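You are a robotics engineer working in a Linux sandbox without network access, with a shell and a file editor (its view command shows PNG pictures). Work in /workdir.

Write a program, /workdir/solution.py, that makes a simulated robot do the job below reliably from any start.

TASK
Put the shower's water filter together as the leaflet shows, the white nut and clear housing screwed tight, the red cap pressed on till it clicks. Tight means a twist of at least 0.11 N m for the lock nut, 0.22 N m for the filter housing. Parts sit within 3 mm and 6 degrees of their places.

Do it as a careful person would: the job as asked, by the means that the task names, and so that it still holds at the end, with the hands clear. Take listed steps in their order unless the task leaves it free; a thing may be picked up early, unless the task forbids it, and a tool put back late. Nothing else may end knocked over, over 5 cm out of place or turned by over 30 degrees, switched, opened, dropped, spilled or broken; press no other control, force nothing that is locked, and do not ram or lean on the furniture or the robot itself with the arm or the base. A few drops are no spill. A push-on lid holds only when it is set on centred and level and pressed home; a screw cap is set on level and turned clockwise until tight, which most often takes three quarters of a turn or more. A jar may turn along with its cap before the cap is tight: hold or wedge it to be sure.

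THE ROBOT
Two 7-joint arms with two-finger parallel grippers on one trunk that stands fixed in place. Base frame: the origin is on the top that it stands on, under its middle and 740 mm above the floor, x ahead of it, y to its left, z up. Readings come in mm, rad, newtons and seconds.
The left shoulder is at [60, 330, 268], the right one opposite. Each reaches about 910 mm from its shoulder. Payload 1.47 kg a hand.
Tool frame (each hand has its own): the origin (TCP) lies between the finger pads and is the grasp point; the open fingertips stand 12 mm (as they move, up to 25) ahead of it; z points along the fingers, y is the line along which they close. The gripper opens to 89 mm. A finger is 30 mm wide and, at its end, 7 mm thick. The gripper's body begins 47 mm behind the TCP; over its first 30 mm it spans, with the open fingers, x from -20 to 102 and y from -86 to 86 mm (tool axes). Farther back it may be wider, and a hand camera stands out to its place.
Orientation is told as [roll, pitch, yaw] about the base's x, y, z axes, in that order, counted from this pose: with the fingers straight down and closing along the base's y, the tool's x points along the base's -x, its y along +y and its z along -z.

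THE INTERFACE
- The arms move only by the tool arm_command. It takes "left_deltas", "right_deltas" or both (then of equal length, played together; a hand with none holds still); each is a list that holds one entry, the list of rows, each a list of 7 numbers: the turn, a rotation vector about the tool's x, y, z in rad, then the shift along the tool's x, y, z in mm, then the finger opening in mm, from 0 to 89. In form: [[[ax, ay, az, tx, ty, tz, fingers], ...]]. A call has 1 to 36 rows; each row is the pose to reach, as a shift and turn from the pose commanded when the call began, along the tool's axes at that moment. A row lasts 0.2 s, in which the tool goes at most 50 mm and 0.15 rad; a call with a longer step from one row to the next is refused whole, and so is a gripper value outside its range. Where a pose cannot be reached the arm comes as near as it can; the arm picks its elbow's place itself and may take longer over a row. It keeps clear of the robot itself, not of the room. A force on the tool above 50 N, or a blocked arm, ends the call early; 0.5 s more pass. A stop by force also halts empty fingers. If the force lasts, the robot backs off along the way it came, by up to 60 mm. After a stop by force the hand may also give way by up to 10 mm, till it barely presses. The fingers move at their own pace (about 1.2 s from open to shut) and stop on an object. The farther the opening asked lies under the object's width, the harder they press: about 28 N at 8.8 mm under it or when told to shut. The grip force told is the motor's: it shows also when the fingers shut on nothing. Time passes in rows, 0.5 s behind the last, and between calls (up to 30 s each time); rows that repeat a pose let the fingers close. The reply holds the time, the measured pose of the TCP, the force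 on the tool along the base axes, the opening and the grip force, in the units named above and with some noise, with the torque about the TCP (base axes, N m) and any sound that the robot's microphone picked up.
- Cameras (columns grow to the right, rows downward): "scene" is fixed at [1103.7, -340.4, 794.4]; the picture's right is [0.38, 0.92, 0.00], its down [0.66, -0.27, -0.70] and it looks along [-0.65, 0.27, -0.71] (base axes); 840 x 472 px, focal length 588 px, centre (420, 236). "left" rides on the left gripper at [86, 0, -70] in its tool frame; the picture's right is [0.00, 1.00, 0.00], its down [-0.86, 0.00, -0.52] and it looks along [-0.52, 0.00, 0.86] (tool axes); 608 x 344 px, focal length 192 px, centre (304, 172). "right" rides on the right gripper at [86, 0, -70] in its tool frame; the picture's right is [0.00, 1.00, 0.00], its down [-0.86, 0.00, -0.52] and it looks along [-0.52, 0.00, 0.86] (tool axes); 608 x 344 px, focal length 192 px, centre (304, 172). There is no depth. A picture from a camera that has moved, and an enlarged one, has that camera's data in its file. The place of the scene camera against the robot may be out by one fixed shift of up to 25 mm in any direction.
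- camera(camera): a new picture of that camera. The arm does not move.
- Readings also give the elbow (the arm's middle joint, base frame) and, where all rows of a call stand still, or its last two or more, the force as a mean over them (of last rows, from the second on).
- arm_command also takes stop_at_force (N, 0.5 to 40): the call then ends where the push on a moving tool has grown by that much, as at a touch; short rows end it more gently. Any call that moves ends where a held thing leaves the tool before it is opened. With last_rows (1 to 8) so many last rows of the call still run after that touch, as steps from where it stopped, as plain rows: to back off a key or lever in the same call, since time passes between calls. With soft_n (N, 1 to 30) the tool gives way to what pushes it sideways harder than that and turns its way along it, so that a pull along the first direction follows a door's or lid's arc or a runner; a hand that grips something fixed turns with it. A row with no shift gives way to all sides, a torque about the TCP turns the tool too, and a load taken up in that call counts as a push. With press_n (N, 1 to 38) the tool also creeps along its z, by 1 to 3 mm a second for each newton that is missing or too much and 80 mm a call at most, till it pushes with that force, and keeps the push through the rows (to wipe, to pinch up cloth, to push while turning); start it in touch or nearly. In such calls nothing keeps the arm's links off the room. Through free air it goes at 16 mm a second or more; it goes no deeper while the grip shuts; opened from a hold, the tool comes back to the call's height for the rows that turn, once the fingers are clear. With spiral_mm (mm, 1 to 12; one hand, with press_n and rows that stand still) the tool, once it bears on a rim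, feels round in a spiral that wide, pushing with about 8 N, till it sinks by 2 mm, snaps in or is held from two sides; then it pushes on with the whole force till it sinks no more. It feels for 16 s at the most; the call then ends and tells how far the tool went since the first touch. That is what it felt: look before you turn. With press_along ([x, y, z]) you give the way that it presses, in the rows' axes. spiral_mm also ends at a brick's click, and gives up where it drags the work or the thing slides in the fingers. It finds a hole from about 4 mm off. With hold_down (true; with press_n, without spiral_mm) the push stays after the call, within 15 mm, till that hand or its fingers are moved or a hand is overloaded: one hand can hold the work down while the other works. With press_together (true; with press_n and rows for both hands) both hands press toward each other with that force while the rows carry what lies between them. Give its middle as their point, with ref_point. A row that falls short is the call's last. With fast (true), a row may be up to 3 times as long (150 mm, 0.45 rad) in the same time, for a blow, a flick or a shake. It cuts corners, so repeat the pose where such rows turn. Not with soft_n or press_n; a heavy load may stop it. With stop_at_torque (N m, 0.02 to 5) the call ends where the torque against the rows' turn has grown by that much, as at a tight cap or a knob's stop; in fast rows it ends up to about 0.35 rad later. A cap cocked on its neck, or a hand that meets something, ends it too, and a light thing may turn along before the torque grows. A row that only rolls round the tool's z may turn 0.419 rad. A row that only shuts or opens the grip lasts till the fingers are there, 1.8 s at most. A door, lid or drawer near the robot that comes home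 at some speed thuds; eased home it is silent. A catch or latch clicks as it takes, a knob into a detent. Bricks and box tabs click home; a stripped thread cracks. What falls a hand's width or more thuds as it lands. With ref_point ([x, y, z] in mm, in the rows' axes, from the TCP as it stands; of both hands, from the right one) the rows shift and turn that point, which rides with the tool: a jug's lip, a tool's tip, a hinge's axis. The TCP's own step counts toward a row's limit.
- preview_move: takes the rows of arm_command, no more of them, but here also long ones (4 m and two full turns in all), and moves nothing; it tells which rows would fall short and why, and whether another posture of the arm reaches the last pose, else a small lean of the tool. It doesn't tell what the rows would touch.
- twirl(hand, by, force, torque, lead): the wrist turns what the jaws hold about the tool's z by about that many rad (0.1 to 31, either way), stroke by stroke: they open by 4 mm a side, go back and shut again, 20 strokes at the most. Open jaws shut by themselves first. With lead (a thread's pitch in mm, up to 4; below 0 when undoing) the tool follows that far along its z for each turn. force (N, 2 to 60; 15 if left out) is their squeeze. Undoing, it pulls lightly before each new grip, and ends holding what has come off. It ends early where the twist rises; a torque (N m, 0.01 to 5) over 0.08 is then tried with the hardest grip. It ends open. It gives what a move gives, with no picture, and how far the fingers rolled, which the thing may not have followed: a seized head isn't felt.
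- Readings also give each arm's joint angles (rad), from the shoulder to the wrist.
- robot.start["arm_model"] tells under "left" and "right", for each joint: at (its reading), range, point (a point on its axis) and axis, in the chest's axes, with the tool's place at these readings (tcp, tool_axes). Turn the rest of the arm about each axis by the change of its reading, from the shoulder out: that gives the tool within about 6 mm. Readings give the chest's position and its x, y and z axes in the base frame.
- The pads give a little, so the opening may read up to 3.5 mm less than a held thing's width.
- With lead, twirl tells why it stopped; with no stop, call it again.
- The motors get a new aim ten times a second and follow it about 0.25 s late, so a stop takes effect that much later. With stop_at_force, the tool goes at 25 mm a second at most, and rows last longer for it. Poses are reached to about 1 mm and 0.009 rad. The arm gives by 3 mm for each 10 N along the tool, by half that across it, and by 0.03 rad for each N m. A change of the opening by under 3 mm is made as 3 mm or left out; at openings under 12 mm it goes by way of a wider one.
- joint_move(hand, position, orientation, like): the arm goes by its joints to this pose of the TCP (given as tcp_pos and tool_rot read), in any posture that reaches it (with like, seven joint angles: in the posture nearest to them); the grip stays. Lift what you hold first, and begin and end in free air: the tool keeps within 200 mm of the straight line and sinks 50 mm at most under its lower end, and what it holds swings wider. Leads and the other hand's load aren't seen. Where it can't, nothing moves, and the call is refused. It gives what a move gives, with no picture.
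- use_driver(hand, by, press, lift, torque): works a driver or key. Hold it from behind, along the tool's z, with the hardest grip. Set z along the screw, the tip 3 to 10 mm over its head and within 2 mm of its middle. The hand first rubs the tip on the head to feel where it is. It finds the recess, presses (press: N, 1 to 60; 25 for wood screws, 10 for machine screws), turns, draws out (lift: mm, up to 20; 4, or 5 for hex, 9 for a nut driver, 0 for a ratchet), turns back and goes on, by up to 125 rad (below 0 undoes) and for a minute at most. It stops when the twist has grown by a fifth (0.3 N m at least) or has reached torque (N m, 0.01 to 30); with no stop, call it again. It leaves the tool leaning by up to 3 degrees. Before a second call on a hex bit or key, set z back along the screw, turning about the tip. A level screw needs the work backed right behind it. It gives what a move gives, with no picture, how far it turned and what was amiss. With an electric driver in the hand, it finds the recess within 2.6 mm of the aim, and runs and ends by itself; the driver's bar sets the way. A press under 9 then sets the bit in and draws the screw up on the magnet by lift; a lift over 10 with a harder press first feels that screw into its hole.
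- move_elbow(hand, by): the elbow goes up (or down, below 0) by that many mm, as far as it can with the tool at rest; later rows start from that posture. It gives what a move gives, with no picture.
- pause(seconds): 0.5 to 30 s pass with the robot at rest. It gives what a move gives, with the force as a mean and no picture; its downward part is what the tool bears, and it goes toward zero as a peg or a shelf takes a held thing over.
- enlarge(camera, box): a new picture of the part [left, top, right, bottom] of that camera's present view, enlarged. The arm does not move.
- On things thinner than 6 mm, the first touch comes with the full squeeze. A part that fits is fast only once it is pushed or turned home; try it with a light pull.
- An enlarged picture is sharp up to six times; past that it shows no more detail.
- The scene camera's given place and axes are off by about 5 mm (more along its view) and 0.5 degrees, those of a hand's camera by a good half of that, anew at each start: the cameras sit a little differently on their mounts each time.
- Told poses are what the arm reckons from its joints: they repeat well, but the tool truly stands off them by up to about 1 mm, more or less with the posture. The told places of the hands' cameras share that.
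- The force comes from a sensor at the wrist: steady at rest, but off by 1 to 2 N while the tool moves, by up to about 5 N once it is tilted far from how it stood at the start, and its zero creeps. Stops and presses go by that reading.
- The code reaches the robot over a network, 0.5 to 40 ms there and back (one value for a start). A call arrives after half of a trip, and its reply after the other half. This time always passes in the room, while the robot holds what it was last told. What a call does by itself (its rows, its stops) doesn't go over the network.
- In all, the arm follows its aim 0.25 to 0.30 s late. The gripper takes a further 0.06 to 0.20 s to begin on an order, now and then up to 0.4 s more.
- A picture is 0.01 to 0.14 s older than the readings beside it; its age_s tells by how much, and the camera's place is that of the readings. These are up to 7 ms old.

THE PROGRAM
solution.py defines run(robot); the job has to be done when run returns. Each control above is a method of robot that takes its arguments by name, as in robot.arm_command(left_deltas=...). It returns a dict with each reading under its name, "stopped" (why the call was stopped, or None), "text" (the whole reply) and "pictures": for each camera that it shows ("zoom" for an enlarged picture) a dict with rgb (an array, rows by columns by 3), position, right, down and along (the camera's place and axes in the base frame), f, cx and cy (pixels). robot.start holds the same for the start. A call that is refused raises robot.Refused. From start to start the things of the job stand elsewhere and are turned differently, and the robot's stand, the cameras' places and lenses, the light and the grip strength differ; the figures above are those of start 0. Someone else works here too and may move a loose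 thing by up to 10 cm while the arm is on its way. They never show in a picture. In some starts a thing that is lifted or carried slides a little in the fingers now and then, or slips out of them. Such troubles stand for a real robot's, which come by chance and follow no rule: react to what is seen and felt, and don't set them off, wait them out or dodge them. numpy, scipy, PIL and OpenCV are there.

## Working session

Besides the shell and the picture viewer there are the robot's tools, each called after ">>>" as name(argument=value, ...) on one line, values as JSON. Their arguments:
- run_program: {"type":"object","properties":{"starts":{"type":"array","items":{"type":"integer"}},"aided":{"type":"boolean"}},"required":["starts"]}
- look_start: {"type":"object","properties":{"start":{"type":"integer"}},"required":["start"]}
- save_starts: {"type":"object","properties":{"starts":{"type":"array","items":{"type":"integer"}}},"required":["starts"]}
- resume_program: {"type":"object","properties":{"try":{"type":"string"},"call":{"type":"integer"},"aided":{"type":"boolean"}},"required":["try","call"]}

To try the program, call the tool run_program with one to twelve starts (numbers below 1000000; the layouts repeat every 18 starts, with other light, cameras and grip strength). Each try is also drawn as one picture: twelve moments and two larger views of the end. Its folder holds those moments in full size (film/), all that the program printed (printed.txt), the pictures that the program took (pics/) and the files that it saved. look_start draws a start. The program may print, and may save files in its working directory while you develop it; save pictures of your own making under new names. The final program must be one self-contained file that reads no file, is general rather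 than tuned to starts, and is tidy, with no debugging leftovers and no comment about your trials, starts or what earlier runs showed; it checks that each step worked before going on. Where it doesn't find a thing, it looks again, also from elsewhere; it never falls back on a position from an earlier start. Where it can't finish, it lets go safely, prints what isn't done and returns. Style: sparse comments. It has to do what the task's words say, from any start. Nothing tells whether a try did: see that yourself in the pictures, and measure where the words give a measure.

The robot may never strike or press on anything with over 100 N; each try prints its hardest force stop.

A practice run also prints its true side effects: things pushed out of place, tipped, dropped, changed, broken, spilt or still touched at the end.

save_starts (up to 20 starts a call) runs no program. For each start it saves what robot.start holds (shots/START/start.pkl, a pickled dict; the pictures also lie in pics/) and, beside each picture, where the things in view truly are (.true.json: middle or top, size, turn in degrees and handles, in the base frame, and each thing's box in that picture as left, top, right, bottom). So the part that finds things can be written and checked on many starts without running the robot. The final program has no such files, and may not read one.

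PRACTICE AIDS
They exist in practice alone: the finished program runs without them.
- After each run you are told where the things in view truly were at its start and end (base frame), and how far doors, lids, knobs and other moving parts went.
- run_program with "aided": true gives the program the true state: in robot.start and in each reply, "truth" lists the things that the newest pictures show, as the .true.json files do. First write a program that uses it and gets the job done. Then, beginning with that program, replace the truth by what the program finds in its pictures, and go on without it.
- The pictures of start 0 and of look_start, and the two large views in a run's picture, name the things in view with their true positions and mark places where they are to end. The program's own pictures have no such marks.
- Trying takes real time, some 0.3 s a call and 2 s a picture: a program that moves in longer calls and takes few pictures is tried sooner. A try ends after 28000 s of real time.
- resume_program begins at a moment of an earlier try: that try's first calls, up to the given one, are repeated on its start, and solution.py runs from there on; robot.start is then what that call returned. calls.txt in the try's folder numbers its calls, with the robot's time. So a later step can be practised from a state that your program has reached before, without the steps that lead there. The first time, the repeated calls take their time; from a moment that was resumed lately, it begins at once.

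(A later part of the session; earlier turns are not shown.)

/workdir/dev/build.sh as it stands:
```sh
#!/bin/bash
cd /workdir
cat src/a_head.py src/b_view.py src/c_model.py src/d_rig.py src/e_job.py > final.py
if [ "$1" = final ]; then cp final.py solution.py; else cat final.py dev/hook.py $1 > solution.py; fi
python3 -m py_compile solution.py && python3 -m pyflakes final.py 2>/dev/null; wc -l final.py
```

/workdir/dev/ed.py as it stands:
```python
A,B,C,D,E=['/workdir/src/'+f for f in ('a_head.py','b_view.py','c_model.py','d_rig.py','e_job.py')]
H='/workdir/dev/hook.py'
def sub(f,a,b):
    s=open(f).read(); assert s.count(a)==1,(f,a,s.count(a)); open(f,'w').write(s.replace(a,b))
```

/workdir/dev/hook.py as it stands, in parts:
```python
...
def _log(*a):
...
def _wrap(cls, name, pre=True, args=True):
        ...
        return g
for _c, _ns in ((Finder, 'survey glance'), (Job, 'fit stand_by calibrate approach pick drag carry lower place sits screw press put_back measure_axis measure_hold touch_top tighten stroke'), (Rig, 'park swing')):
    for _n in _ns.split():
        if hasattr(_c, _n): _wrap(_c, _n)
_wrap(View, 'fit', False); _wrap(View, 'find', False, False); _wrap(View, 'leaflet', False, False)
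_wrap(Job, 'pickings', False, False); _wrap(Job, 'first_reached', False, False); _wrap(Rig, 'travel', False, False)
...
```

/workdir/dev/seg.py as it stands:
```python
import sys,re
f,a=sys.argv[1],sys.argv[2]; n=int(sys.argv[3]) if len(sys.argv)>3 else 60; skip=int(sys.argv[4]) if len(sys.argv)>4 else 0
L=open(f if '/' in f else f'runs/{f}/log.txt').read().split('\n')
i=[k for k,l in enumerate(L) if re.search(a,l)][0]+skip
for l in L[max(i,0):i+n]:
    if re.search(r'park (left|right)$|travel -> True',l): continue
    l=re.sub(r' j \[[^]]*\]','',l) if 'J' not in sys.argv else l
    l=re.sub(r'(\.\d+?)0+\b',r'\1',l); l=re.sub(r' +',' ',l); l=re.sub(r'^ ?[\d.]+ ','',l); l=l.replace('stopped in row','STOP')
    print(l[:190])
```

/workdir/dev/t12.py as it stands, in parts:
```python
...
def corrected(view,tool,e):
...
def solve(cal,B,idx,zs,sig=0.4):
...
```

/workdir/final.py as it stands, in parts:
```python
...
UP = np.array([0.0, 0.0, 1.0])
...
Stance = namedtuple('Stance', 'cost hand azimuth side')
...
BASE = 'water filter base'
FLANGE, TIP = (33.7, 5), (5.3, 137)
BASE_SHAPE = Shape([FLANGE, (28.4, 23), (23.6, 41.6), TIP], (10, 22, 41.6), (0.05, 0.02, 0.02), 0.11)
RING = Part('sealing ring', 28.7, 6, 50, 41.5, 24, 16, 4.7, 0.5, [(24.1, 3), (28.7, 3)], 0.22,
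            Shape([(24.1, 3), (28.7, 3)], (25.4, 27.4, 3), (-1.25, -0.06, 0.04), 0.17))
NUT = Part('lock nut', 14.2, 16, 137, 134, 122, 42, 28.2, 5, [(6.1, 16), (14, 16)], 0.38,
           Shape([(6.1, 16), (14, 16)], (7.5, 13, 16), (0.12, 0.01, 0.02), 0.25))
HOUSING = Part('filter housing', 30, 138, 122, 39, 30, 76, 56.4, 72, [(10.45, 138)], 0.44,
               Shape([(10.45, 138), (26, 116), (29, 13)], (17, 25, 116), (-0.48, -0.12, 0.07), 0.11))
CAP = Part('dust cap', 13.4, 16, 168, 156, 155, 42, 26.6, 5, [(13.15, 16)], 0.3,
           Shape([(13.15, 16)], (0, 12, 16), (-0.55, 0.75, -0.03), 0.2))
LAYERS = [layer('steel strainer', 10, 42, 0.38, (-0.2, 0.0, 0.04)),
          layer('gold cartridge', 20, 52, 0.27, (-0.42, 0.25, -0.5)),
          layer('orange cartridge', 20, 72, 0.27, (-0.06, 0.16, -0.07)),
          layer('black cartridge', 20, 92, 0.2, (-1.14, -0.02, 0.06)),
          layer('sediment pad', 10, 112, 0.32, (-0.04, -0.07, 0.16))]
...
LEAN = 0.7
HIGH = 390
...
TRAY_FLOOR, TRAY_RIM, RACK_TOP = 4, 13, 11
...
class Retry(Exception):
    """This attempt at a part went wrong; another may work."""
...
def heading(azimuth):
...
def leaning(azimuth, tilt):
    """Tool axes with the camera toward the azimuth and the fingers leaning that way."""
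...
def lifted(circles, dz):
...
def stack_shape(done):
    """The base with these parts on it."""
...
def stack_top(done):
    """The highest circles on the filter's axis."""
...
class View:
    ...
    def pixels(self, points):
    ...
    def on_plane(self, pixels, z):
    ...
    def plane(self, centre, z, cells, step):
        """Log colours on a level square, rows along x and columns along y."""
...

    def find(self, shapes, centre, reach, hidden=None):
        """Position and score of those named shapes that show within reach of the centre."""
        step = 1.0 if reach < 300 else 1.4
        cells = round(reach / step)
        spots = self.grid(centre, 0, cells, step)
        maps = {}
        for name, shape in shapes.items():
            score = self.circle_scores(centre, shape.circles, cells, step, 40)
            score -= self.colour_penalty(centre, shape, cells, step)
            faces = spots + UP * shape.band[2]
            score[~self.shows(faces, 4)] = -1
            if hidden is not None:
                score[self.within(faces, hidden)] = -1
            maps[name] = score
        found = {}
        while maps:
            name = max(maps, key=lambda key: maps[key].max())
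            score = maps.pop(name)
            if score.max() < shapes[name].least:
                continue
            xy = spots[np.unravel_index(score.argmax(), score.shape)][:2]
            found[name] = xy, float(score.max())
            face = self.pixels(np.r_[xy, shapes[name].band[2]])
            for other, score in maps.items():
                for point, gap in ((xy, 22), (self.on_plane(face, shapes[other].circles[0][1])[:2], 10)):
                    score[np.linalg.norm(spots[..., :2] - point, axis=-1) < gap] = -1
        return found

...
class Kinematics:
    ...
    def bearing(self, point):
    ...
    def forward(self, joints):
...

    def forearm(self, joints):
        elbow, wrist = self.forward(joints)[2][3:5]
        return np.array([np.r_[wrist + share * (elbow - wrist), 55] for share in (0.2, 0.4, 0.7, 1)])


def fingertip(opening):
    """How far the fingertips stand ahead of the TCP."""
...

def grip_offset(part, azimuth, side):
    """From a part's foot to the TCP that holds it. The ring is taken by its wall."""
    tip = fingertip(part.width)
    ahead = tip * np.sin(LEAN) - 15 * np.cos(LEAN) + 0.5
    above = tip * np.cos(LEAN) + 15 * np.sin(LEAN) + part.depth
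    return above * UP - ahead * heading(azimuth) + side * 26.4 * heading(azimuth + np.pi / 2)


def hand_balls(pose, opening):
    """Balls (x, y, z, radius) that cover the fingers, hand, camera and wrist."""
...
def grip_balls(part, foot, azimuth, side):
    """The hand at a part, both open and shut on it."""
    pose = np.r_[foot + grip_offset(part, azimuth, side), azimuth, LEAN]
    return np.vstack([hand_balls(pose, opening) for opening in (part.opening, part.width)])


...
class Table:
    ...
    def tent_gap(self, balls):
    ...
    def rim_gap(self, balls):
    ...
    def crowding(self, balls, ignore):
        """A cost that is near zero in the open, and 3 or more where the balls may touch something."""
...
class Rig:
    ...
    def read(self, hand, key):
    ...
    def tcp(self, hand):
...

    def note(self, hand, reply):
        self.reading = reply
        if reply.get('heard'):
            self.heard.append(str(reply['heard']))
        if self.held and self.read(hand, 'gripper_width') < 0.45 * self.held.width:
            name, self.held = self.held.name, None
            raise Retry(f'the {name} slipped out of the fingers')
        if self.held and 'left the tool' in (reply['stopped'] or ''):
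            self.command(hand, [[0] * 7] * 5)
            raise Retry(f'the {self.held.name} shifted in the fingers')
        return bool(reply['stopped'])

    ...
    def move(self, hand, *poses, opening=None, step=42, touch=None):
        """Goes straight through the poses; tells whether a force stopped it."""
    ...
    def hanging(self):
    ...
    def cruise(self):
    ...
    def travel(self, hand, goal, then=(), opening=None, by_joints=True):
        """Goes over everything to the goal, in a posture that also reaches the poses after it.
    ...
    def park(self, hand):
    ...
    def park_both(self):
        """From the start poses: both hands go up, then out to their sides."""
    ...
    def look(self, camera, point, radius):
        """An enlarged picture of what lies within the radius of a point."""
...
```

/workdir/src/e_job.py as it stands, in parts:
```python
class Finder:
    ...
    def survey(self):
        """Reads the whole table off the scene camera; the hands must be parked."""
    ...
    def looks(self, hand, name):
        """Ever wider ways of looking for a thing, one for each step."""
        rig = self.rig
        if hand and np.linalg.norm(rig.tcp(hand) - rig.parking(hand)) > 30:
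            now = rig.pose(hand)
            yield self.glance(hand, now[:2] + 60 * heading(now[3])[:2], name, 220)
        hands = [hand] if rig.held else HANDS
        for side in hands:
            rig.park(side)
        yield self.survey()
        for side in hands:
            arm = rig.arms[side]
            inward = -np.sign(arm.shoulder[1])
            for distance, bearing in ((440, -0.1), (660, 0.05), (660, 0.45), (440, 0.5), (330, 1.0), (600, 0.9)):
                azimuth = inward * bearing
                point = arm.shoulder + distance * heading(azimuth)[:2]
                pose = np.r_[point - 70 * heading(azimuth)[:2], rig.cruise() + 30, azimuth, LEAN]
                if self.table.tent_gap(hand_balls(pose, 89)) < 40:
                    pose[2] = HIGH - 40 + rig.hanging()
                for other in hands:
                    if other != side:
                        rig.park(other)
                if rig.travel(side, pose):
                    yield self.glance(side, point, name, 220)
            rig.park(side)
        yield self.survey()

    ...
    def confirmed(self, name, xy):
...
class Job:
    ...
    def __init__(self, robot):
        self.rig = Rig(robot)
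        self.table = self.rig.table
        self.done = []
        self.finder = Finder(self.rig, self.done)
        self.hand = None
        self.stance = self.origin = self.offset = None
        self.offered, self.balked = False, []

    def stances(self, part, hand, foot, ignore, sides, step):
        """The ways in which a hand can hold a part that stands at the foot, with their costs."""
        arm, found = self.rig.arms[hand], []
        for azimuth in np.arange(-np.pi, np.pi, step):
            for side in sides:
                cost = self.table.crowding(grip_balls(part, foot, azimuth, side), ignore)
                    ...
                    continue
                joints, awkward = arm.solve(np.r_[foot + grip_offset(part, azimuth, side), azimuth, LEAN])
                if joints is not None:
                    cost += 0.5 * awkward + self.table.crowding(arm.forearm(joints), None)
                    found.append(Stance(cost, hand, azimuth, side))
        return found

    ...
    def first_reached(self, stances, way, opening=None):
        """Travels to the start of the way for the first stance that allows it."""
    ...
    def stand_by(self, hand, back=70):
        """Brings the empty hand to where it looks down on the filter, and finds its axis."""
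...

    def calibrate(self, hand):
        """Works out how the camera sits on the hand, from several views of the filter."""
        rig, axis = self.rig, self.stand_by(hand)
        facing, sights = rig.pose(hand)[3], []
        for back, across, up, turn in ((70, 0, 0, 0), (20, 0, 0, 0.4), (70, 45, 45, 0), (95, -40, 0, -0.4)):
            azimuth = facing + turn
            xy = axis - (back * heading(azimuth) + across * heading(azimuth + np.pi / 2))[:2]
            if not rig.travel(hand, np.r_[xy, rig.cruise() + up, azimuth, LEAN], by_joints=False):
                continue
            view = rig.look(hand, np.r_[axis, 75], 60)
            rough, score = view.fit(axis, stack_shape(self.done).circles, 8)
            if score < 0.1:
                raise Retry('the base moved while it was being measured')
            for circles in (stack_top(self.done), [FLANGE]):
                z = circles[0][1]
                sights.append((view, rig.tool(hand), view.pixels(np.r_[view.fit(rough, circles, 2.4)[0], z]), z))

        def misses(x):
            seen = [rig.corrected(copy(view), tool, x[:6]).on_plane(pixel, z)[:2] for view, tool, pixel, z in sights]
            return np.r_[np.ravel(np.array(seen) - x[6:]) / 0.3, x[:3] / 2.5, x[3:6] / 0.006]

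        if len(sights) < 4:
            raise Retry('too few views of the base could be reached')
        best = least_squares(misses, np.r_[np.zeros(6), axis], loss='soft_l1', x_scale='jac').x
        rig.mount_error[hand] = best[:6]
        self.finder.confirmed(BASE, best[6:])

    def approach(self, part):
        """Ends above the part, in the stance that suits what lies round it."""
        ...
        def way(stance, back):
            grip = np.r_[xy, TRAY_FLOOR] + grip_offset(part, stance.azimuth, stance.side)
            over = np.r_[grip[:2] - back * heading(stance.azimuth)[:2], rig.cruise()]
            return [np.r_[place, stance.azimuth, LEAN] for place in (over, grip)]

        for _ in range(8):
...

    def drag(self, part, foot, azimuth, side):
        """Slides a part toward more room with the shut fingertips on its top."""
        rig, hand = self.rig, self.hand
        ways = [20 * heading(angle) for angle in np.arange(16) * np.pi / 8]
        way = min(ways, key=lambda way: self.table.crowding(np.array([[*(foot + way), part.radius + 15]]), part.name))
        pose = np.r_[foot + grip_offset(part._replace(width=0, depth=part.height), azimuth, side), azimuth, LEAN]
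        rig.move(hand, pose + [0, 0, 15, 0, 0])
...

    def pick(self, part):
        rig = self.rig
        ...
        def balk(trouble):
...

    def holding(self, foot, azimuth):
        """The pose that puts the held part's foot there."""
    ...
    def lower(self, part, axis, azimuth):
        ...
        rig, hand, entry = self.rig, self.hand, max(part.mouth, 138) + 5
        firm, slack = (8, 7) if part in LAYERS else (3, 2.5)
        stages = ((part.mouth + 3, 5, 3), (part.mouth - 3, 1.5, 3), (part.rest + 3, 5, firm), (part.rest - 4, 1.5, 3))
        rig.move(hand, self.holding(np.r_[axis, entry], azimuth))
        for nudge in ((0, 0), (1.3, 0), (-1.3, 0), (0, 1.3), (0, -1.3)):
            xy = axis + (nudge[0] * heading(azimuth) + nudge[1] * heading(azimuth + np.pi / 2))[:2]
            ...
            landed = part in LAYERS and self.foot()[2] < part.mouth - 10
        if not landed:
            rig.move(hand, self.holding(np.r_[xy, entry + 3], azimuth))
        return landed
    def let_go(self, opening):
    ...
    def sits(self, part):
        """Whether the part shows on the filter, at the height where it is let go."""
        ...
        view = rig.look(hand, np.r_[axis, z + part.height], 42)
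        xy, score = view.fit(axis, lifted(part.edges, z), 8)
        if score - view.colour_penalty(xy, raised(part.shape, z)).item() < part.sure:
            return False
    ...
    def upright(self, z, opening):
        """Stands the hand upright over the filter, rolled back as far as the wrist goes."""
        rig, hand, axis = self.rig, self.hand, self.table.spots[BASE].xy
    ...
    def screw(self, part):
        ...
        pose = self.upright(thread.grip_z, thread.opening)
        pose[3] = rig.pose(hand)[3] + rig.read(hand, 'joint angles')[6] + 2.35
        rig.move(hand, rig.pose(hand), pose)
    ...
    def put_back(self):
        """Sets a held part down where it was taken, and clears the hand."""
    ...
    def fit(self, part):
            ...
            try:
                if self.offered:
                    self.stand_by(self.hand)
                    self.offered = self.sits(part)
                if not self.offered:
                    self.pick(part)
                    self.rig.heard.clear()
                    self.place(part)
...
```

```bash
cd /workdir; grep -n "truth sealing ring\|lower seal\|lower steel\|<- lower" runs/021_start2/log.txt | head -12 | cut -c1-130; python3 dev/seg.py 021_start2 "measure_axis" 22 | cut -c1-150 | grep -v "  \. pic"
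```

```text
79:  29.3 #32       truth sealing ring [551.000,208.000,14.000] [11.000,17.000] tilt 0
90:  32.9 #36     truth sealing ring [551.000,208.000,14.000] [11.000,17.000] tilt 0
111:  40.0 #43      truth sealing ring [478.000,-89.000,152.000] [145.000,159.000] tilt 6
113:  40.0 #43   lower sealing ring [458.0, -0.99] 1.798
120:  50.5 #49   <- lower True
128:  54.9 #54     truth sealing ring [457.000,-3.000,38.000] [20.000,57.000] tilt 24
174:  67.4 #68   lower steel strainer [450.8, -3.0] 2.058
183:  79.5 #76   <- lower True
191:  83.5 #81     truth sealing ring [451.000,-4.000,27.000] [24.000,30.000] tilt 0
248: 108.5 #103   <- lower True
314: 135.8 #130   <- lower True
381: 161.9 #157   <- lower True
#41 measure_axis
#42 . pic 12 {camera:right, box:[196,90,364,185]} 
#42 truth water filter base [460.0,-3.0,69.0] [0.0,137.0] tilt 0
#42 fit [457.7, -1.79] [[33.7,5],[28.4,23],[23.6,41.6],[5.3,137]] 10 -> [[458.0, -1.29],0.47]
#42 fit [458.0, -1.29] [[5.3,137]] 1.6 -> [[458.0, -0.99],0.673]
#42 <- measure_axis [458.0, -0.99]
#42 <- carry [[458.0, -0.99],1.798]
#42 measure_hold sealing ring
#43 . pic 13 {camera:right, box:[158,169,369,288]} 
#43 truth sealing ring [478.0,-89.0,152.0] [145.0,159.0] tilt 6
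#43 fit [477.33, -87.47, 146.25] [[24.1,151.249],[28.7,151.249]] 9 -> [[474.63, -87.87],0.467]
#43 lower sealing ring [458.0, -0.99] 1.798
#44 . arm r 4 [488.6,1.6,172.1] F [0.2,-1.2,0.2] M 0.0 w 4.8 
#45 . arm r 1 [487.5,0.7,172.5] F [0.3,-0.9,0.0] M 0.01 w 4.8 
#46 . arm r 19 {stop_at_f:3} [486.9,0.9,81.5] F [0.1,-0.9,0.5] M -0.01 w 4.8 
#47 . arm r 4 {stop_at_f:3} [487.5,1.4,76.1] F [0.1,-0.4,0.2] M 0.0 w 4.8 
#48 . arm r 1 {stop_at_f:3} [487.4,1.4,72.7] F [0.2,-1.1,0.2] M 0.0 w 4.8 
#49 . arm r 5 {stop_at_f:3} [487.9,0.3,67.1] F [1.0,-0.6,0.4] M 0.01 w 4.8 
#49 <- lower True
#50 . arm r 1 [488.4,0.5,67.7] F [1.3,-0.2,2.3] M 0.0 w 13.6 
#51 . arm r 5 [488.0,0.7,204.8] F [-0.1,-0.9,0.3] M -0.03 w 14.0 
#51 sits sealing ring
```

```bash
cd /workdir/dev; python3 - <<'E'
from ed import *
# ---- calibration
s=open(E).read()
a=s.index("    def calibrate(self, hand):"); b=s.index("    def approach(self, part):")
s=s[:a]+'''    def calibrate(self, hand):
        """Works out how the camera sits on the hand, from views all round the filter."""
        rig, axis, sights = self.rig, self.stand_by(hand), []
        over = self.upright(rig.cruise(), 89)
        for roll, back, across, up in ((2.2, 0, 0, 0), (1.1, 40, 0, 45), (0, 0, 35, -25), (-1.1, 0, -35, 0), (-2.2, -25, 0, 45)):
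            azimuth = rig.rolled_to(hand, roll)
            shift = up * UP - back * heading(azimuth) - across * heading(azimuth + np.pi / 2)
            rig.move(hand, rig.pose(hand), np.r_[over[:3] + shift, azimuth, 0])
            view = rig.look(hand, np.r_[axis, 75], 60)
            rough, score = view.fit(axis, stack_shape(self.done).circles, 9)
            if score < 0.1:
                raise Retry('the base moved while it was being measured')
            for circles, spread in ((stack_top(self.done), 0.3), ([FLANGE], 0.8)):
                z = circles[0][1]
                sights.append((view, rig.tool(hand), view.pixels(np.r_[view.fit(rough, circles, 3.2)[0], z]), z, spread))

        def misses(x):
            seen = [(rig.corrected(copy(view), tool, x[:6]).on_plane(pixel, z)[:2] - x[6:]) / spread
                    for view, tool, pixel, z, spread in sights]
            return np.r_[np.ravel(seen), x[:3] / 3, x[3:6] / 0.005]

        best = least_squares(misses, np.r_[np.zeros(6), axis], loss='soft_l1', f_scale=2, x_scale='jac')
        if abs(best.fun).max() > 7:
            raise Retry('the views of the base do not agree')
        rig.mount_error[hand] = best.x[:6]
        self.finder.confirmed(BASE, best.x[6:])

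'''+s[b:]
# ---- pick / grasp
a=s.index("    def pick(self, part):"); b=s.index("    def holding(self")
s=s[:a]+'''    def balk(self, trouble):
        self.balked.append(self.stance.azimuth)
        raise Retry(trouble)

    def close_on(self, part, pose):
        """Comes down to the pose and shuts the fingers on the part."""
        rig, hand = self.rig, self.hand
        if rig.move(hand, pose, step=4, touch=3):
            if rig.tcp(hand)[2] > pose[2] + 3:
                self.balk(f'the fingers met something at the {part.name}')
            rig.move(hand, rig.pose(hand) + [0, 0, 0.8, 0, 0])
        rig.grip(hand, 0)
        if abs(rig.read(hand, 'gripper_width') - part.width) > 1.9:
            self.balk(f'the fingers did not close well on the {part.name}')
        rig.held = part
        self.table.spots.pop(part.name, None)

    def grasp(self, part, foot):
        rig, (_, hand, azimuth, side) = self.rig, self.stance
        pose = grip_pose(part, foot, azimuth, side)
        rig.move(hand, pose + [0, 0, part.height - part.depth + 6, 0, 0])
        self.close_on(part, pose)
        lateral = heading(azimuth + np.pi / 2)
        offset = foot - rig.tcp(hand)
        self.offset = rig.tool(hand).T @ (offset - (offset @ lateral + side * RING_WALL) * lateral)
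        self.table.trays = []

    def pick(self, part):
        rig = self.rig
        self.stance = self.approach(part)
        _, hand, azimuth, side = self.stance
        xy = self.table.spots[part.name].xy
        floors = [self.table.floor(xy)] + [RACK_TOP] * (part is RING)
        foot = np.r_[xy, floors[-1]]
        hemmed_in = self.table.rim_gap(np.vstack([grip_balls(part, foot, azimuth, side), [*foot, part.radius - 9]])) < 1
        above = grip_pose(part, foot + (part.height - part.depth + 24) * UP, azimuth, side)
        if rig.move(hand, above, step=20, touch=5):
            self.balk(f'the hand met something above the {part.name}')
        view = rig.look(hand, foot + part.height * UP, part.radius + 12)
        (xy, score), floor = max(((view.fit(xy, lifted(part.edges, z), 8), z) for z in floors), key=lambda fit: fit[0][1])
        if score < 0.15:
            raise Retry(f'the {part.name} is no longer under the hand')
        self.origin = np.r_[xy, floor]
        self.finder.confirmed(part.name, xy)
        if hemmed_in and part is not HOUSING:
            self.drag(part, self.origin)
            raise Retry(f'the {part.name} lay too near the rim of a tray and was slid clear')
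        self.grasp(part, self.origin)

    def unhook(self, toward):
        """Takes the ring again by the side that is caught on top of the base's thread."""
        foot = np.r_[self.table.spots[BASE].xy, BOSS_TOP + 1] - 4 * heading(toward)
        stances = [Stance(0, self.hand, toward - side * np.pi / 2, side) for side in (-1, 1)]
        stances.sort(key=lambda stance: self.rig.arms[self.hand].solve(grip_pose(RING, foot, *stance[2:]))[1])
        self.stance = self.first_reached(stances, lambda stance: [
            grip_pose(RING, foot + up * UP, *stance[2:]) for up in (125, 0)], 14)
        if self.rig.move(self.hand, grip_pose(RING, foot + 14 * UP, *self.stance[2:]), step=10, touch=3):
            raise Retry('the hand met something above the sealing ring')
        self.grasp(RING, foot)

    def turn_over(self, part, point, azimuths):
        """Grips a part at the point and sets it down with the side that faced the azimuth on top."""
        rig, hand, floor = self.rig, self.hand, self.table.floor(point[:2])
        opening = min(part.opening + 6, 89)

        def pose(point, azimuth, tilt):
            return np.r_[point - (fingertip(part.width) - 7) * leaning(azimuth, tilt)[:, 2], azimuth, tilt]

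        def way(pose):
            return [np.r_[pose[:2], rig.cruise(), pose[3:]], pose]

        def cost(pose, *balls):
            return self.table.crowding(np.vstack([hand_balls(pose, opening), *balls]), part.name)

        stances = sorted(Stance(cost(pose(point, azimuth, -0.35)), hand, azimuth, 0) for azimuth in azimuths)
        self.stance = self.first_reached(stances, lambda stance: way(pose(point, stance.azimuth, -0.35)), opening)
        grip = pose(point, self.stance.azimuth, -0.35)
        if rig.move(hand, grip + [0, 0, part.radius + 15, 0, 0], step=20, touch=5):
            self.balk(f'the hand met something above the {part.name}')
        self.origin, self.offset = np.r_[point[:2], floor], np.zeros(3)
        self.close_on(part, grip)
        options = []
        for shift in [0 * UP] + [40 * heading(angle) for angle in np.arange(6) * np.pi / 3]:
            spot = np.r_[point[:2], floor + (HOUSING_GRIP if part is HOUSING else 15)] + shift
            for turn in (-1, -0.5, 0, 0.5, 1):
                low = pose(spot, rig.arms[hand].bearing(spot) + turn, 1.02)
                options.append((cost(low, [*spot[:2], floor + 10, part.radius + 10]) + 0.3 * abs(turn), low))
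        for _, low in sorted(options, key=lambda option: option[0])[:8]:
            if rig.travel(hand, way(low)[0], [low]):
                break
        else:
            raise Retry(f'no place to stand the {part.name} up could be reached')
        rig.move(hand, low + [0, 0, 25, 0, 0], step=20, touch=5) or rig.move(hand, low - [0, 0, 10, 0, 0], step=2, touch=2)
        self.let_go(opening)

'''+s[b:]
open(E,'w').write(s)
sub(E,'''    def drag(self, part, foot, azimuth, side):
        """Slides a part toward more room with the shut fingertips on its top."""
        rig, hand = self.rig, self.hand
        ways = [20 *''','''    def drag(self, part, foot):
        """Slides a part toward more room with the shut fingertips on its top."""
        rig, (_, hand, azimuth, side) = self.rig, self.stance
        ways = [28 *''')
sub(E,"np.r_[foot + grip_offset(part._replace(width=0, depth=part.height), azimuth, side), azimuth, LEAN]","grip_pose(part._replace(width=0, depth=part.height), foot, azimuth, side)")
sub(E,"arm.solve(np.r_[foot + grip_offset(part, azimuth, side), azimuth, LEAN])","arm.solve(grip_pose(part, foot, azimuth, side))")
sub(E,"arm.forearm(joints)","arm.links(joints)")
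sub(E,"""            grip = np.r_[xy, TRAY_FLOOR] + grip_offset(part, stance.azimuth, stance.side)
            over = np.r_[grip[:2] - back * heading(stance.azimuth)[:2], rig.cruise()]
            return [np.r_[place, stance.azimuth, LEAN] for place in (over, grip)]
""","""            grip = grip_pose(part, np.r_[xy, TRAY_FLOOR], stance.azimuth, stance.side)
            return [np.r_[grip[:2] - back * heading(stance.azimuth)[:2], rig.cruise(), grip[3:]], grip]
""")
sub(C,'''def grip_offset(part, azimuth, side):
    """From a part's foot to the TCP that holds it. The ring is taken by its wall."""''','''def grip_pose(part, foot, azimuth, side):
    """The pose that holds a part standing at the foot. The ring is taken by its wall, on that side."""''')
sub(C,"    return above * UP - ahead * heading(azimuth) + side * 26.4 * heading(azimuth + np.pi / 2)","    offset = above * UP - ahead * heading(azimuth) + side * RING_WALL * heading(azimuth + np.pi / 2)\n    return np.r_[foot + offset, azimuth, LEAN]")
sub(C,"    pose = np.r_[foot + grip_offset(part, azimuth, side), azimuth, LEAN]\n","    pose = grip_pose(part, foot, azimuth, side)\n")
sub(C,'''    def forearm(self, joints):
        elbow, wrist = self.forward(joints)[2][3:5]
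        return np.array([np.r_[wrist + share * (elbow - wrist), 55] for share in (0.2, 0.4, 0.7, 1)])
''','''    def links(self, joints):
        """Balls along the forearm and the outer part of the upper arm."""
        points = self.forward(joints)[2]
        return np.array([np.r_[points[3] + share * (points[end] - points[3]), 55]
                         for end, shares in ((4, (0, 0.3, 0.6, 0.8)), (1, (0.25, 0.5))) for share in shares])
''')
sub(A,"FLANGE, TIP = (33.7, 5), (5.3, 137)\n","FLANGE, TIP = (33.7, 5), (5.3, 137)\nBOSS_TOP, RING_WALL, HOUSING_GRIP = 41.6, 26.4, 90\n")
sub(A,"(23.6, 41.6), TIP], (10, 22, 41.6)","(23.6, BOSS_TOP), TIP], (10, 22, BOSS_TOP)")
sub(D,'''    def note(self''','''    def rolled_to(self, hand, joint):
        """The azimuth of the upright hand at which its last joint has that angle."""
        return self.pose(hand)[3] + self.read(hand, 'joint angles')[6] - joint

    def note(self''')
sub(E,"pose[3] = rig.pose(hand)[3] + rig.read(hand, 'joint angles')[6] + 2.35","pose[3] = rig.rolled_to(hand, -2.35)")
sub(E,'"""Stands the hand upright over the filter, rolled back as far as the wrist goes."""','"""Stands the hand upright over the filter, in a posture that reaches down to that height."""')
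# ---- lower
sub(E,"        firm, slack = (8, 7) if part in LAYERS else (3, 2.5)\n","        firm, slack = (8, 7) if part in LAYERS else (3, 2.5)\n        aside = 2.2 if part is HOUSING else 1.3\n")
sub(E,"((0, 0), (1.3, 0), (-1.3, 0), (0, 1.3), (0, -1.3))","((0, 0), (aside, 0), (-aside, 0), (0, aside), (0, -aside))")
sub(E,"""        if not landed:
            rig.move""","""        if landed and part.seat < NUT.seat and part is not HOUSING:
            landed = rig.look(hand, np.r_[axis, TIP[1]], 14).fit(axis, [TIP], 4)[1] > 0.25
        if not landed:
            rig.move""")
# ---- ring check
sub(B,"    def find(self, shapes",'''    def dark_side(self, centre, radius, z):
        """The direction in which something dark covers a level circle, or None."""
        light = self.plane(centre, z, 2 * radius, 0.5).mean(-1)
        ways = np.array([heading(angle)[:2] for angle in np.arange(72) * np.pi / 36])
        dark = ways[light[tuple(np.round(2 * radius * (1 + ways.T)).astype(int))] < np.median(light) - 0.7]
        return np.arctan2(*dark.sum(0)[::-1]) if len(dark) > 6 else None

    def find(self, shapes''')
sub(E,"""        xy, score = view.fit(axis, lifted(part.edges, z), 8)
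""","""        if part is RING:
            axis, score = view.fit(axis, [TIP], 12)
            if score < 0.4:
                return False
            self.finder.confirmed(BASE, axis)
            self.caught = view.dark_side(axis, 20, BOSS_TOP)
            if self.caught is not None:
                return False
        xy, score = view.fit(axis, lifted(part.edges, z), 8)
""")
sub(E,"""        self.offered, self.balked = False, []

    def stances""","""        self.offered, self.caught, self.balked = False, None, []

    def stances""")
sub(E,"""                if self.offered:
                    self.stand_by(self.hand)
                    self.offered = self.sits(part)
                if not self.offered:
                    self.pick(part)
""","""                self.caught = None
                if not (self.offered and self.stand_by(self.hand) is not None and self.sits(part)):
                    self.offered = self.caught is not None
                    self.unhook(self.caught) if self.offered else self.pick(part)
""")
sub(E,"""                if self.table.tent_gap(hand_balls(pose, 89)) < 40:
                    pose[2] = HIGH - 40 + rig.hanging()
                for other in hands:
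""","""                if self.table.tent_gap(hand_balls(pose, 89)) < 40:
                    pose[2] = HIGH - 40 + rig.hanging()
                joints = arm.solve(pose)[0]
                if joints is None or self.table.tent_gap(arm.links(joints)) < 40:
                    continue
                for other in hands:
""")
sub(H,"pick drag carry","pick drag unhook turn_over carry")
sub(H,"_wrap(View, 'leaflet', False, False)","_wrap(View, 'leaflet', False, False); _wrap(View, 'dark_side', False, False)")
E
cd ..; cat > dev/x3.py <<'E'

def _DEV(job):
    rig = job.rig
    rig.park_both(); job.finder.survey()
    for part in (LAYERS[1], LAYERS[2], LAYERS[3], NUT, CAP, HOUSING):
        try:
            job.stance = job.approach(part); hand = job.hand
            xy = job.table.spots[part.name].xy; fl = job.table.floor(xy)
            b = rig.arms[hand].bearing(xy)
            job.turn_over(part, np.r_[xy, fl + (HOUSING_GRIP if part is HOUSING else 14)], b + np.arange(8) * np.pi / 4)
            for back, turn in ((45, 0), (120, 0.8)):
                az = b + turn
                if rig.travel(hand, np.r_[xy - back * heading(az)[:2], 205, az, LEAN], opening=89):
                    rig.look(hand, np.r_[xy, 41], 140 if back == 45 else 220)
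                    _log('TRUTH', str(_T[part.name]))
        except Retry as e:
            print(part.name, e); job.put_back()
    rig.park('right'); rig.park('left'); job.finder.survey()
E
dev/build.sh dev/x3.py; sed -n '/    def fit(self, part)/,/def run(robot)/p' src/e_job.py
```

```text
1254 final.py
    def fit(self, part):
        self.offered, self.balked = False, []
        for _ in range(8):
            try:
                self.caught = None
                if not (self.offered and self.stand_by(self.hand) is not None and self.sits(part)):
                    self.offered = self.caught is not None
                    self.unhook(self.caught) if self.offered else self.pick(part)
                    self.rig.heard.clear()
                    self.place(part)
                    if not self.sits(part):
                        raise Retry(f'the {part.name} does not show on the filter')
                if part.name in THREADS:
                    self.screw(part)
                elif part is CAP:
                    self.press(part)
                self.done.append(part)
                return
            except Retry as trouble:
                print(f'Trying again: {trouble}.')
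                if self.hand:
                    self.put_back()
        raise Failed(f'the {part.name} could not be fitted')

    def run(self):
        self.rig.park_both()
        self.finder.survey()
        try:
            for tall in (BASE, HOUSING.name):
                self.finder.spot(None, tall)
            for part in PARTS:
                self.fit(part)
            print('The filter is put together.')
        except Failed as trouble:
            print(f'Stopped: {trouble}. Not done:', ', '.join(part.name for part in PARTS if part not in self.done))
            if self.hand:
                self.put_back()
        if self.hand:
            self.rig.park(self.hand)


def run(robot):
```

>>> run_program(starts=[45,48,4,14], aided=true)

```text
start 45: the program ran to its end; ended at 291 s after 200 calls; force stops 0; side effects: none; picture: runs/029_start45/film.png
truly, at the start (base frame, mm): water filter base middle [489.0, -164.0, 69.0], turned -176.0 degrees; sealing ring middle [652.0, -206.0, 14.0], turned 89.0 degrees; steel strainer middle [330.0, -160.0, 9.0], turned 86.0 degrees; gold cartridge middle [195.0, -236.0, 14.0], turned -7.0 degrees; orange cartridge middle [255.0, -154.0, 14.0], turned 86.0 degrees; black cartridge middle [324.0, -239.0, 14.0], turned 86.0 degrees; sediment pad middle [180.0, -149.0, 9.0], turned 86.0 degrees; lock nut middle [628.0, -125.0, 12.0], turned 89.0 degrees; filter housing middle [765.0, -152.0, 73.0], turned 89.0 degrees; dust cap middle [691.0, -126.0, 12.0], turned 89.0 degrees; small red t-shirt middle [296.0, 146.0, 11.0], its own corners (two of the hem, then the upper outer ends) [[269.0, 255.0, 12.0], [343.0, 255.0, 8.0], [362.0, 176.0, 9.0], [231.0, 174.0, 11.0]], the middle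 of its top edge [291.0, 258.0, 8.0], 27% lying open; filter layer tray middle [252.0, -194.0, 7.0], turned -4.0 degrees; filter leaflet middle [710.0, 125.0, 133.0], turned -5.0 degrees; filter housing tray middle [703.0, -171.0, 7.0], turned -1.0 degrees
truly, at the end (base frame, mm): water filter base middle [489.0, -164.0, 69.0], turned -176.0 degrees; sealing ring middle [655.0, -208.0, 14.0], turned 83.0 degrees; steel strainer middle [330.0, -160.0, 9.0], turned 86.0 degrees; gold cartridge middle [264.0, -240.0, 14.0], turned -179.0 degrees; orange cartridge middle [218.0, -190.0, 14.0], turned 170.0 degrees; black cartridge middle [317.0, -240.0, 24.0], turned -14.0 degrees; sediment pad middle [180.0, -149.0, 9.0], turned 86.0 degrees; lock nut middle [602.0, -106.0, 18.0], turned 147.0 degrees; filter housing middle [623.0, -165.0, 36.0], turned -46.0 degrees; dust cap middle [679.0, -159.0, 12.0], turned 153.0 degrees
gold cartridge the gold cartridge slipped out of the fingers
orange cartridge the orange cartridge slipped out of the fingers
filter housing no place to stand the filter housing up could be reached
t 284.6 real 534 cpu 23

start 48: the program ran to its end; ended at 353 s after 258 calls; force stops 0; side effects: none; picture: runs/029_start48/film.png
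truly, at the start (base frame, mm): water filter base middle [519.0, 157.0, 69.0], turned -169.0 degrees; sealing ring middle [566.0, 310.0, 14.0], turned 180.0 degrees; steel strainer middle [490.0, -25.0, 9.0], turned -180.0 degrees; gold cartridge middle [586.0, -103.0, 14.0], turned -55.0 degrees; orange cartridge middle [490.0, -100.0, 14.0], turned -180.0 degrees; black cartridge middle [570.0, -25.0, 14.0], turned -180.0 degrees; sediment pad middle [422.0, -209.0, 5.0], turned 8.0 degrees; lock nut middle [485.0, 285.0, 12.0], turned 180.0 degrees; filter housing middle [510.0, 422.0, 73.0], turned 180.0 degrees; dust cap middle [485.0, 348.0, 12.0], turned 180.0 degrees; filter leaflet middle [259.0, 278.0, 133.0], turned 80.0 degrees; filter layer tray middle [530.0, -100.0, 7.0], turned 90.0 degrees; small red t-shirt middle [204.0, -54.0, 11.0], its own corners (two of the hem, then the upper outer ends) [[95.0, -81.0, 12.0], [95.0, -7.0, 8.0], [174.0, 12.0, 9.0], [176.0, -119.0, 11.0]], the middle of its top edge [92.0, -59.0, 8.0], 27% lying open; filter housing tray middle [530.0, 360.0, 7.0], turned 90.0 degrees
truly, at the end (base frame, mm): water filter base middle [519.0, 157.0, 69.0], turned -169.0 degrees; sealing ring middle [566.0, 310.0, 14.0], turned -180.0 degrees; steel strainer middle [490.0, -25.0, 9.0], turned -180.0 degrees; gold cartridge middle [566.0, -138.0, 24.0], turned 150.0 degrees; orange cartridge middle [531.0, -103.0, 24.0], turned -74.0 degrees; black cartridge middle [576.0, -33.0, 24.0], turned -60.0 degrees; sediment pad middle [422.0, -209.0, 5.0], turned 8.0 degrees; lock nut middle [499.0, 280.0, 18.0], turned -99.0 degrees; filter housing middle [571.0, 436.0, 36.0], turned -22.0 degrees; dust cap middle [485.0, 348.0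, 12.0], turned -180.0 degrees; filter leaflet middle [278.0, 282.0, 133.0], turned 85.0 degrees
dust cap no way to reach there was found
t 347.3 real 668 cpu 27

start 4: the program ran to its end; ended at 337 s after 218 calls; force stops 0; side effects: none; picture: runs/029_start4/film.png
truly, at the start (base frame, mm): water filter base middle [462.0, -177.0, 69.0], turned -150.0 degrees; sealing ring middle [660.0, -216.0, 14.0], turned 90.0 degrees; steel strainer middle [339.0, -188.0, 9.0], turned 81.0 degrees; gold cartridge middle [180.0, -72.0, 10.0], turned -96.0 degrees; orange cartridge middle [265.0, -176.0, 14.0], turned 81.0 degrees; black cartridge middle [326.0, -267.0, 14.0], turned 81.0 degrees; sediment pad middle [191.0, -164.0, 9.0], turned 81.0 degrees; lock nut middle [635.0, -135.0, 12.0], turned 90.0 degrees; filter housing middle [772.0, -160.0, 73.0], turned 90.0 degrees; dust cap middle [698.0, -135.0, 12.0], turned 90.0 degrees; filter leaflet middle [658.0, 125.0, 133.0], turned 3.0 degrees; small red t-shirt middle [296.0, 146.0, 11.0], its own corners (two of the hem, then the upper outer ends) [[269.0, 255.0, 12.0], [343.0, 255.0, 8.0], [362.0, 176.0, 9.0], [231.0, 174.0, 11.0]], the middle of its top edge [291.0, 258.0, 8.0], 27% lying open; filter layer tray middle [258.0, -216.0, 7.0], turned -9.0 degrees
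truly, at the end (base frame, mm): water filter base middle [462.0, -177.0, 69.0], turned -150.0 degrees; sealing ring middle [656.0, -221.0, 14.0], turned 68.0 degrees; steel strainer middle [339.0, -188.0, 9.0], turned 81.0 degrees; gold cartridge middle [135.0, -66.0, 20.0], turned -74.0 degrees; orange cartridge middle [272.0, -176.0, 24.0], turned 4.0 degrees; black cartridge middle [303.0, -234.0, 24.0], turned -13.0 degrees; sediment pad middle [191.0, -164.0, 9.0], turned 81.0 degrees; lock nut middle [610.0, -125.0, 18.0], turned -11.0 degrees; filter housing middle [628.0, -166.0, 37.0], turned -81.0 degrees; dust cap middle [676.0, -121.0, 12.0], turned -36.0 degrees
filter housing no place to stand the filter housing up could be reached
t 331.2 real 615 cpu 23

start 14: the program ran to its end; ended at 329 s after 222 calls; force stops 0; side effects: none; picture: runs/029_start14/film.png
truly, at the start (base frame, mm): water filter base middle [528.0, -123.0, 69.0], turned -81.0 degrees; sealing ring middle [660.0, -216.0, 14.0], turned 90.0 degrees; steel strainer middle [338.0, -175.0, 9.0], turned 82.0 degrees; gold cartridge middle [216.0, -250.0, 14.0], turned 50.0 degrees; orange cartridge middle [264.0, -165.0, 14.0], turned 82.0 degrees; black cartridge middle [328.0, -255.0, 14.0], turned 82.0 degrees; sediment pad middle [190.0, -155.0, 9.0], turned 82.0 degrees; lock nut middle [635.0, -135.0, 12.0], turned 90.0 degrees; filter housing middle [772.0, -160.0, 73.0], turned 90.0 degrees; dust cap middle [698.0, -135.0, 12.0], turned 90.0 degrees; small red t-shirt middle [296.0, 146.0, 11.0], its own corners (two of the hem, then the upper outer ends) [[269.0, 255.0, 12.0], [343.0, 255.0, 8.0], [362.0, 176.0, 9.0], [231.0, 174.0, 11.0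]], the middle of its top edge [291.0, 258.0, 8.0], 27% lying open; filter layer tray middle [259.0, -205.0, 7.0], turned -8.0 degrees
truly, at the end (base frame, mm): water filter base middle [528.0, -123.0, 69.0], turned -81.0 degrees; sealing ring middle [658.0, -216.0, 18.0], turned 91.0 degrees; steel strainer middle [338.0, -175.0, 9.0], turned 82.0 degrees; gold cartridge middle [233.0, -213.0, 24.0], turned 14.0 degrees; orange cartridge middle [276.0, -197.0, 14.0], turned -67.0 degrees; black cartridge middle [326.0, -255.0, 24.0], turned -20.0 degrees; sediment pad middle [190.0, -155.0, 9.0], turned 82.0 degrees; lock nut middle [636.0, -130.0, 18.0], turned 167.0 degrees; filter housing middle [640.0, -179.0, 46.0], turned 137.0 degrees; dust cap middle [664.0, -155.0, 12.0], turned -65.0 degrees
filter housing no place to stand the filter housing up could be reached
t 323.7 real 599 cpu 23
```

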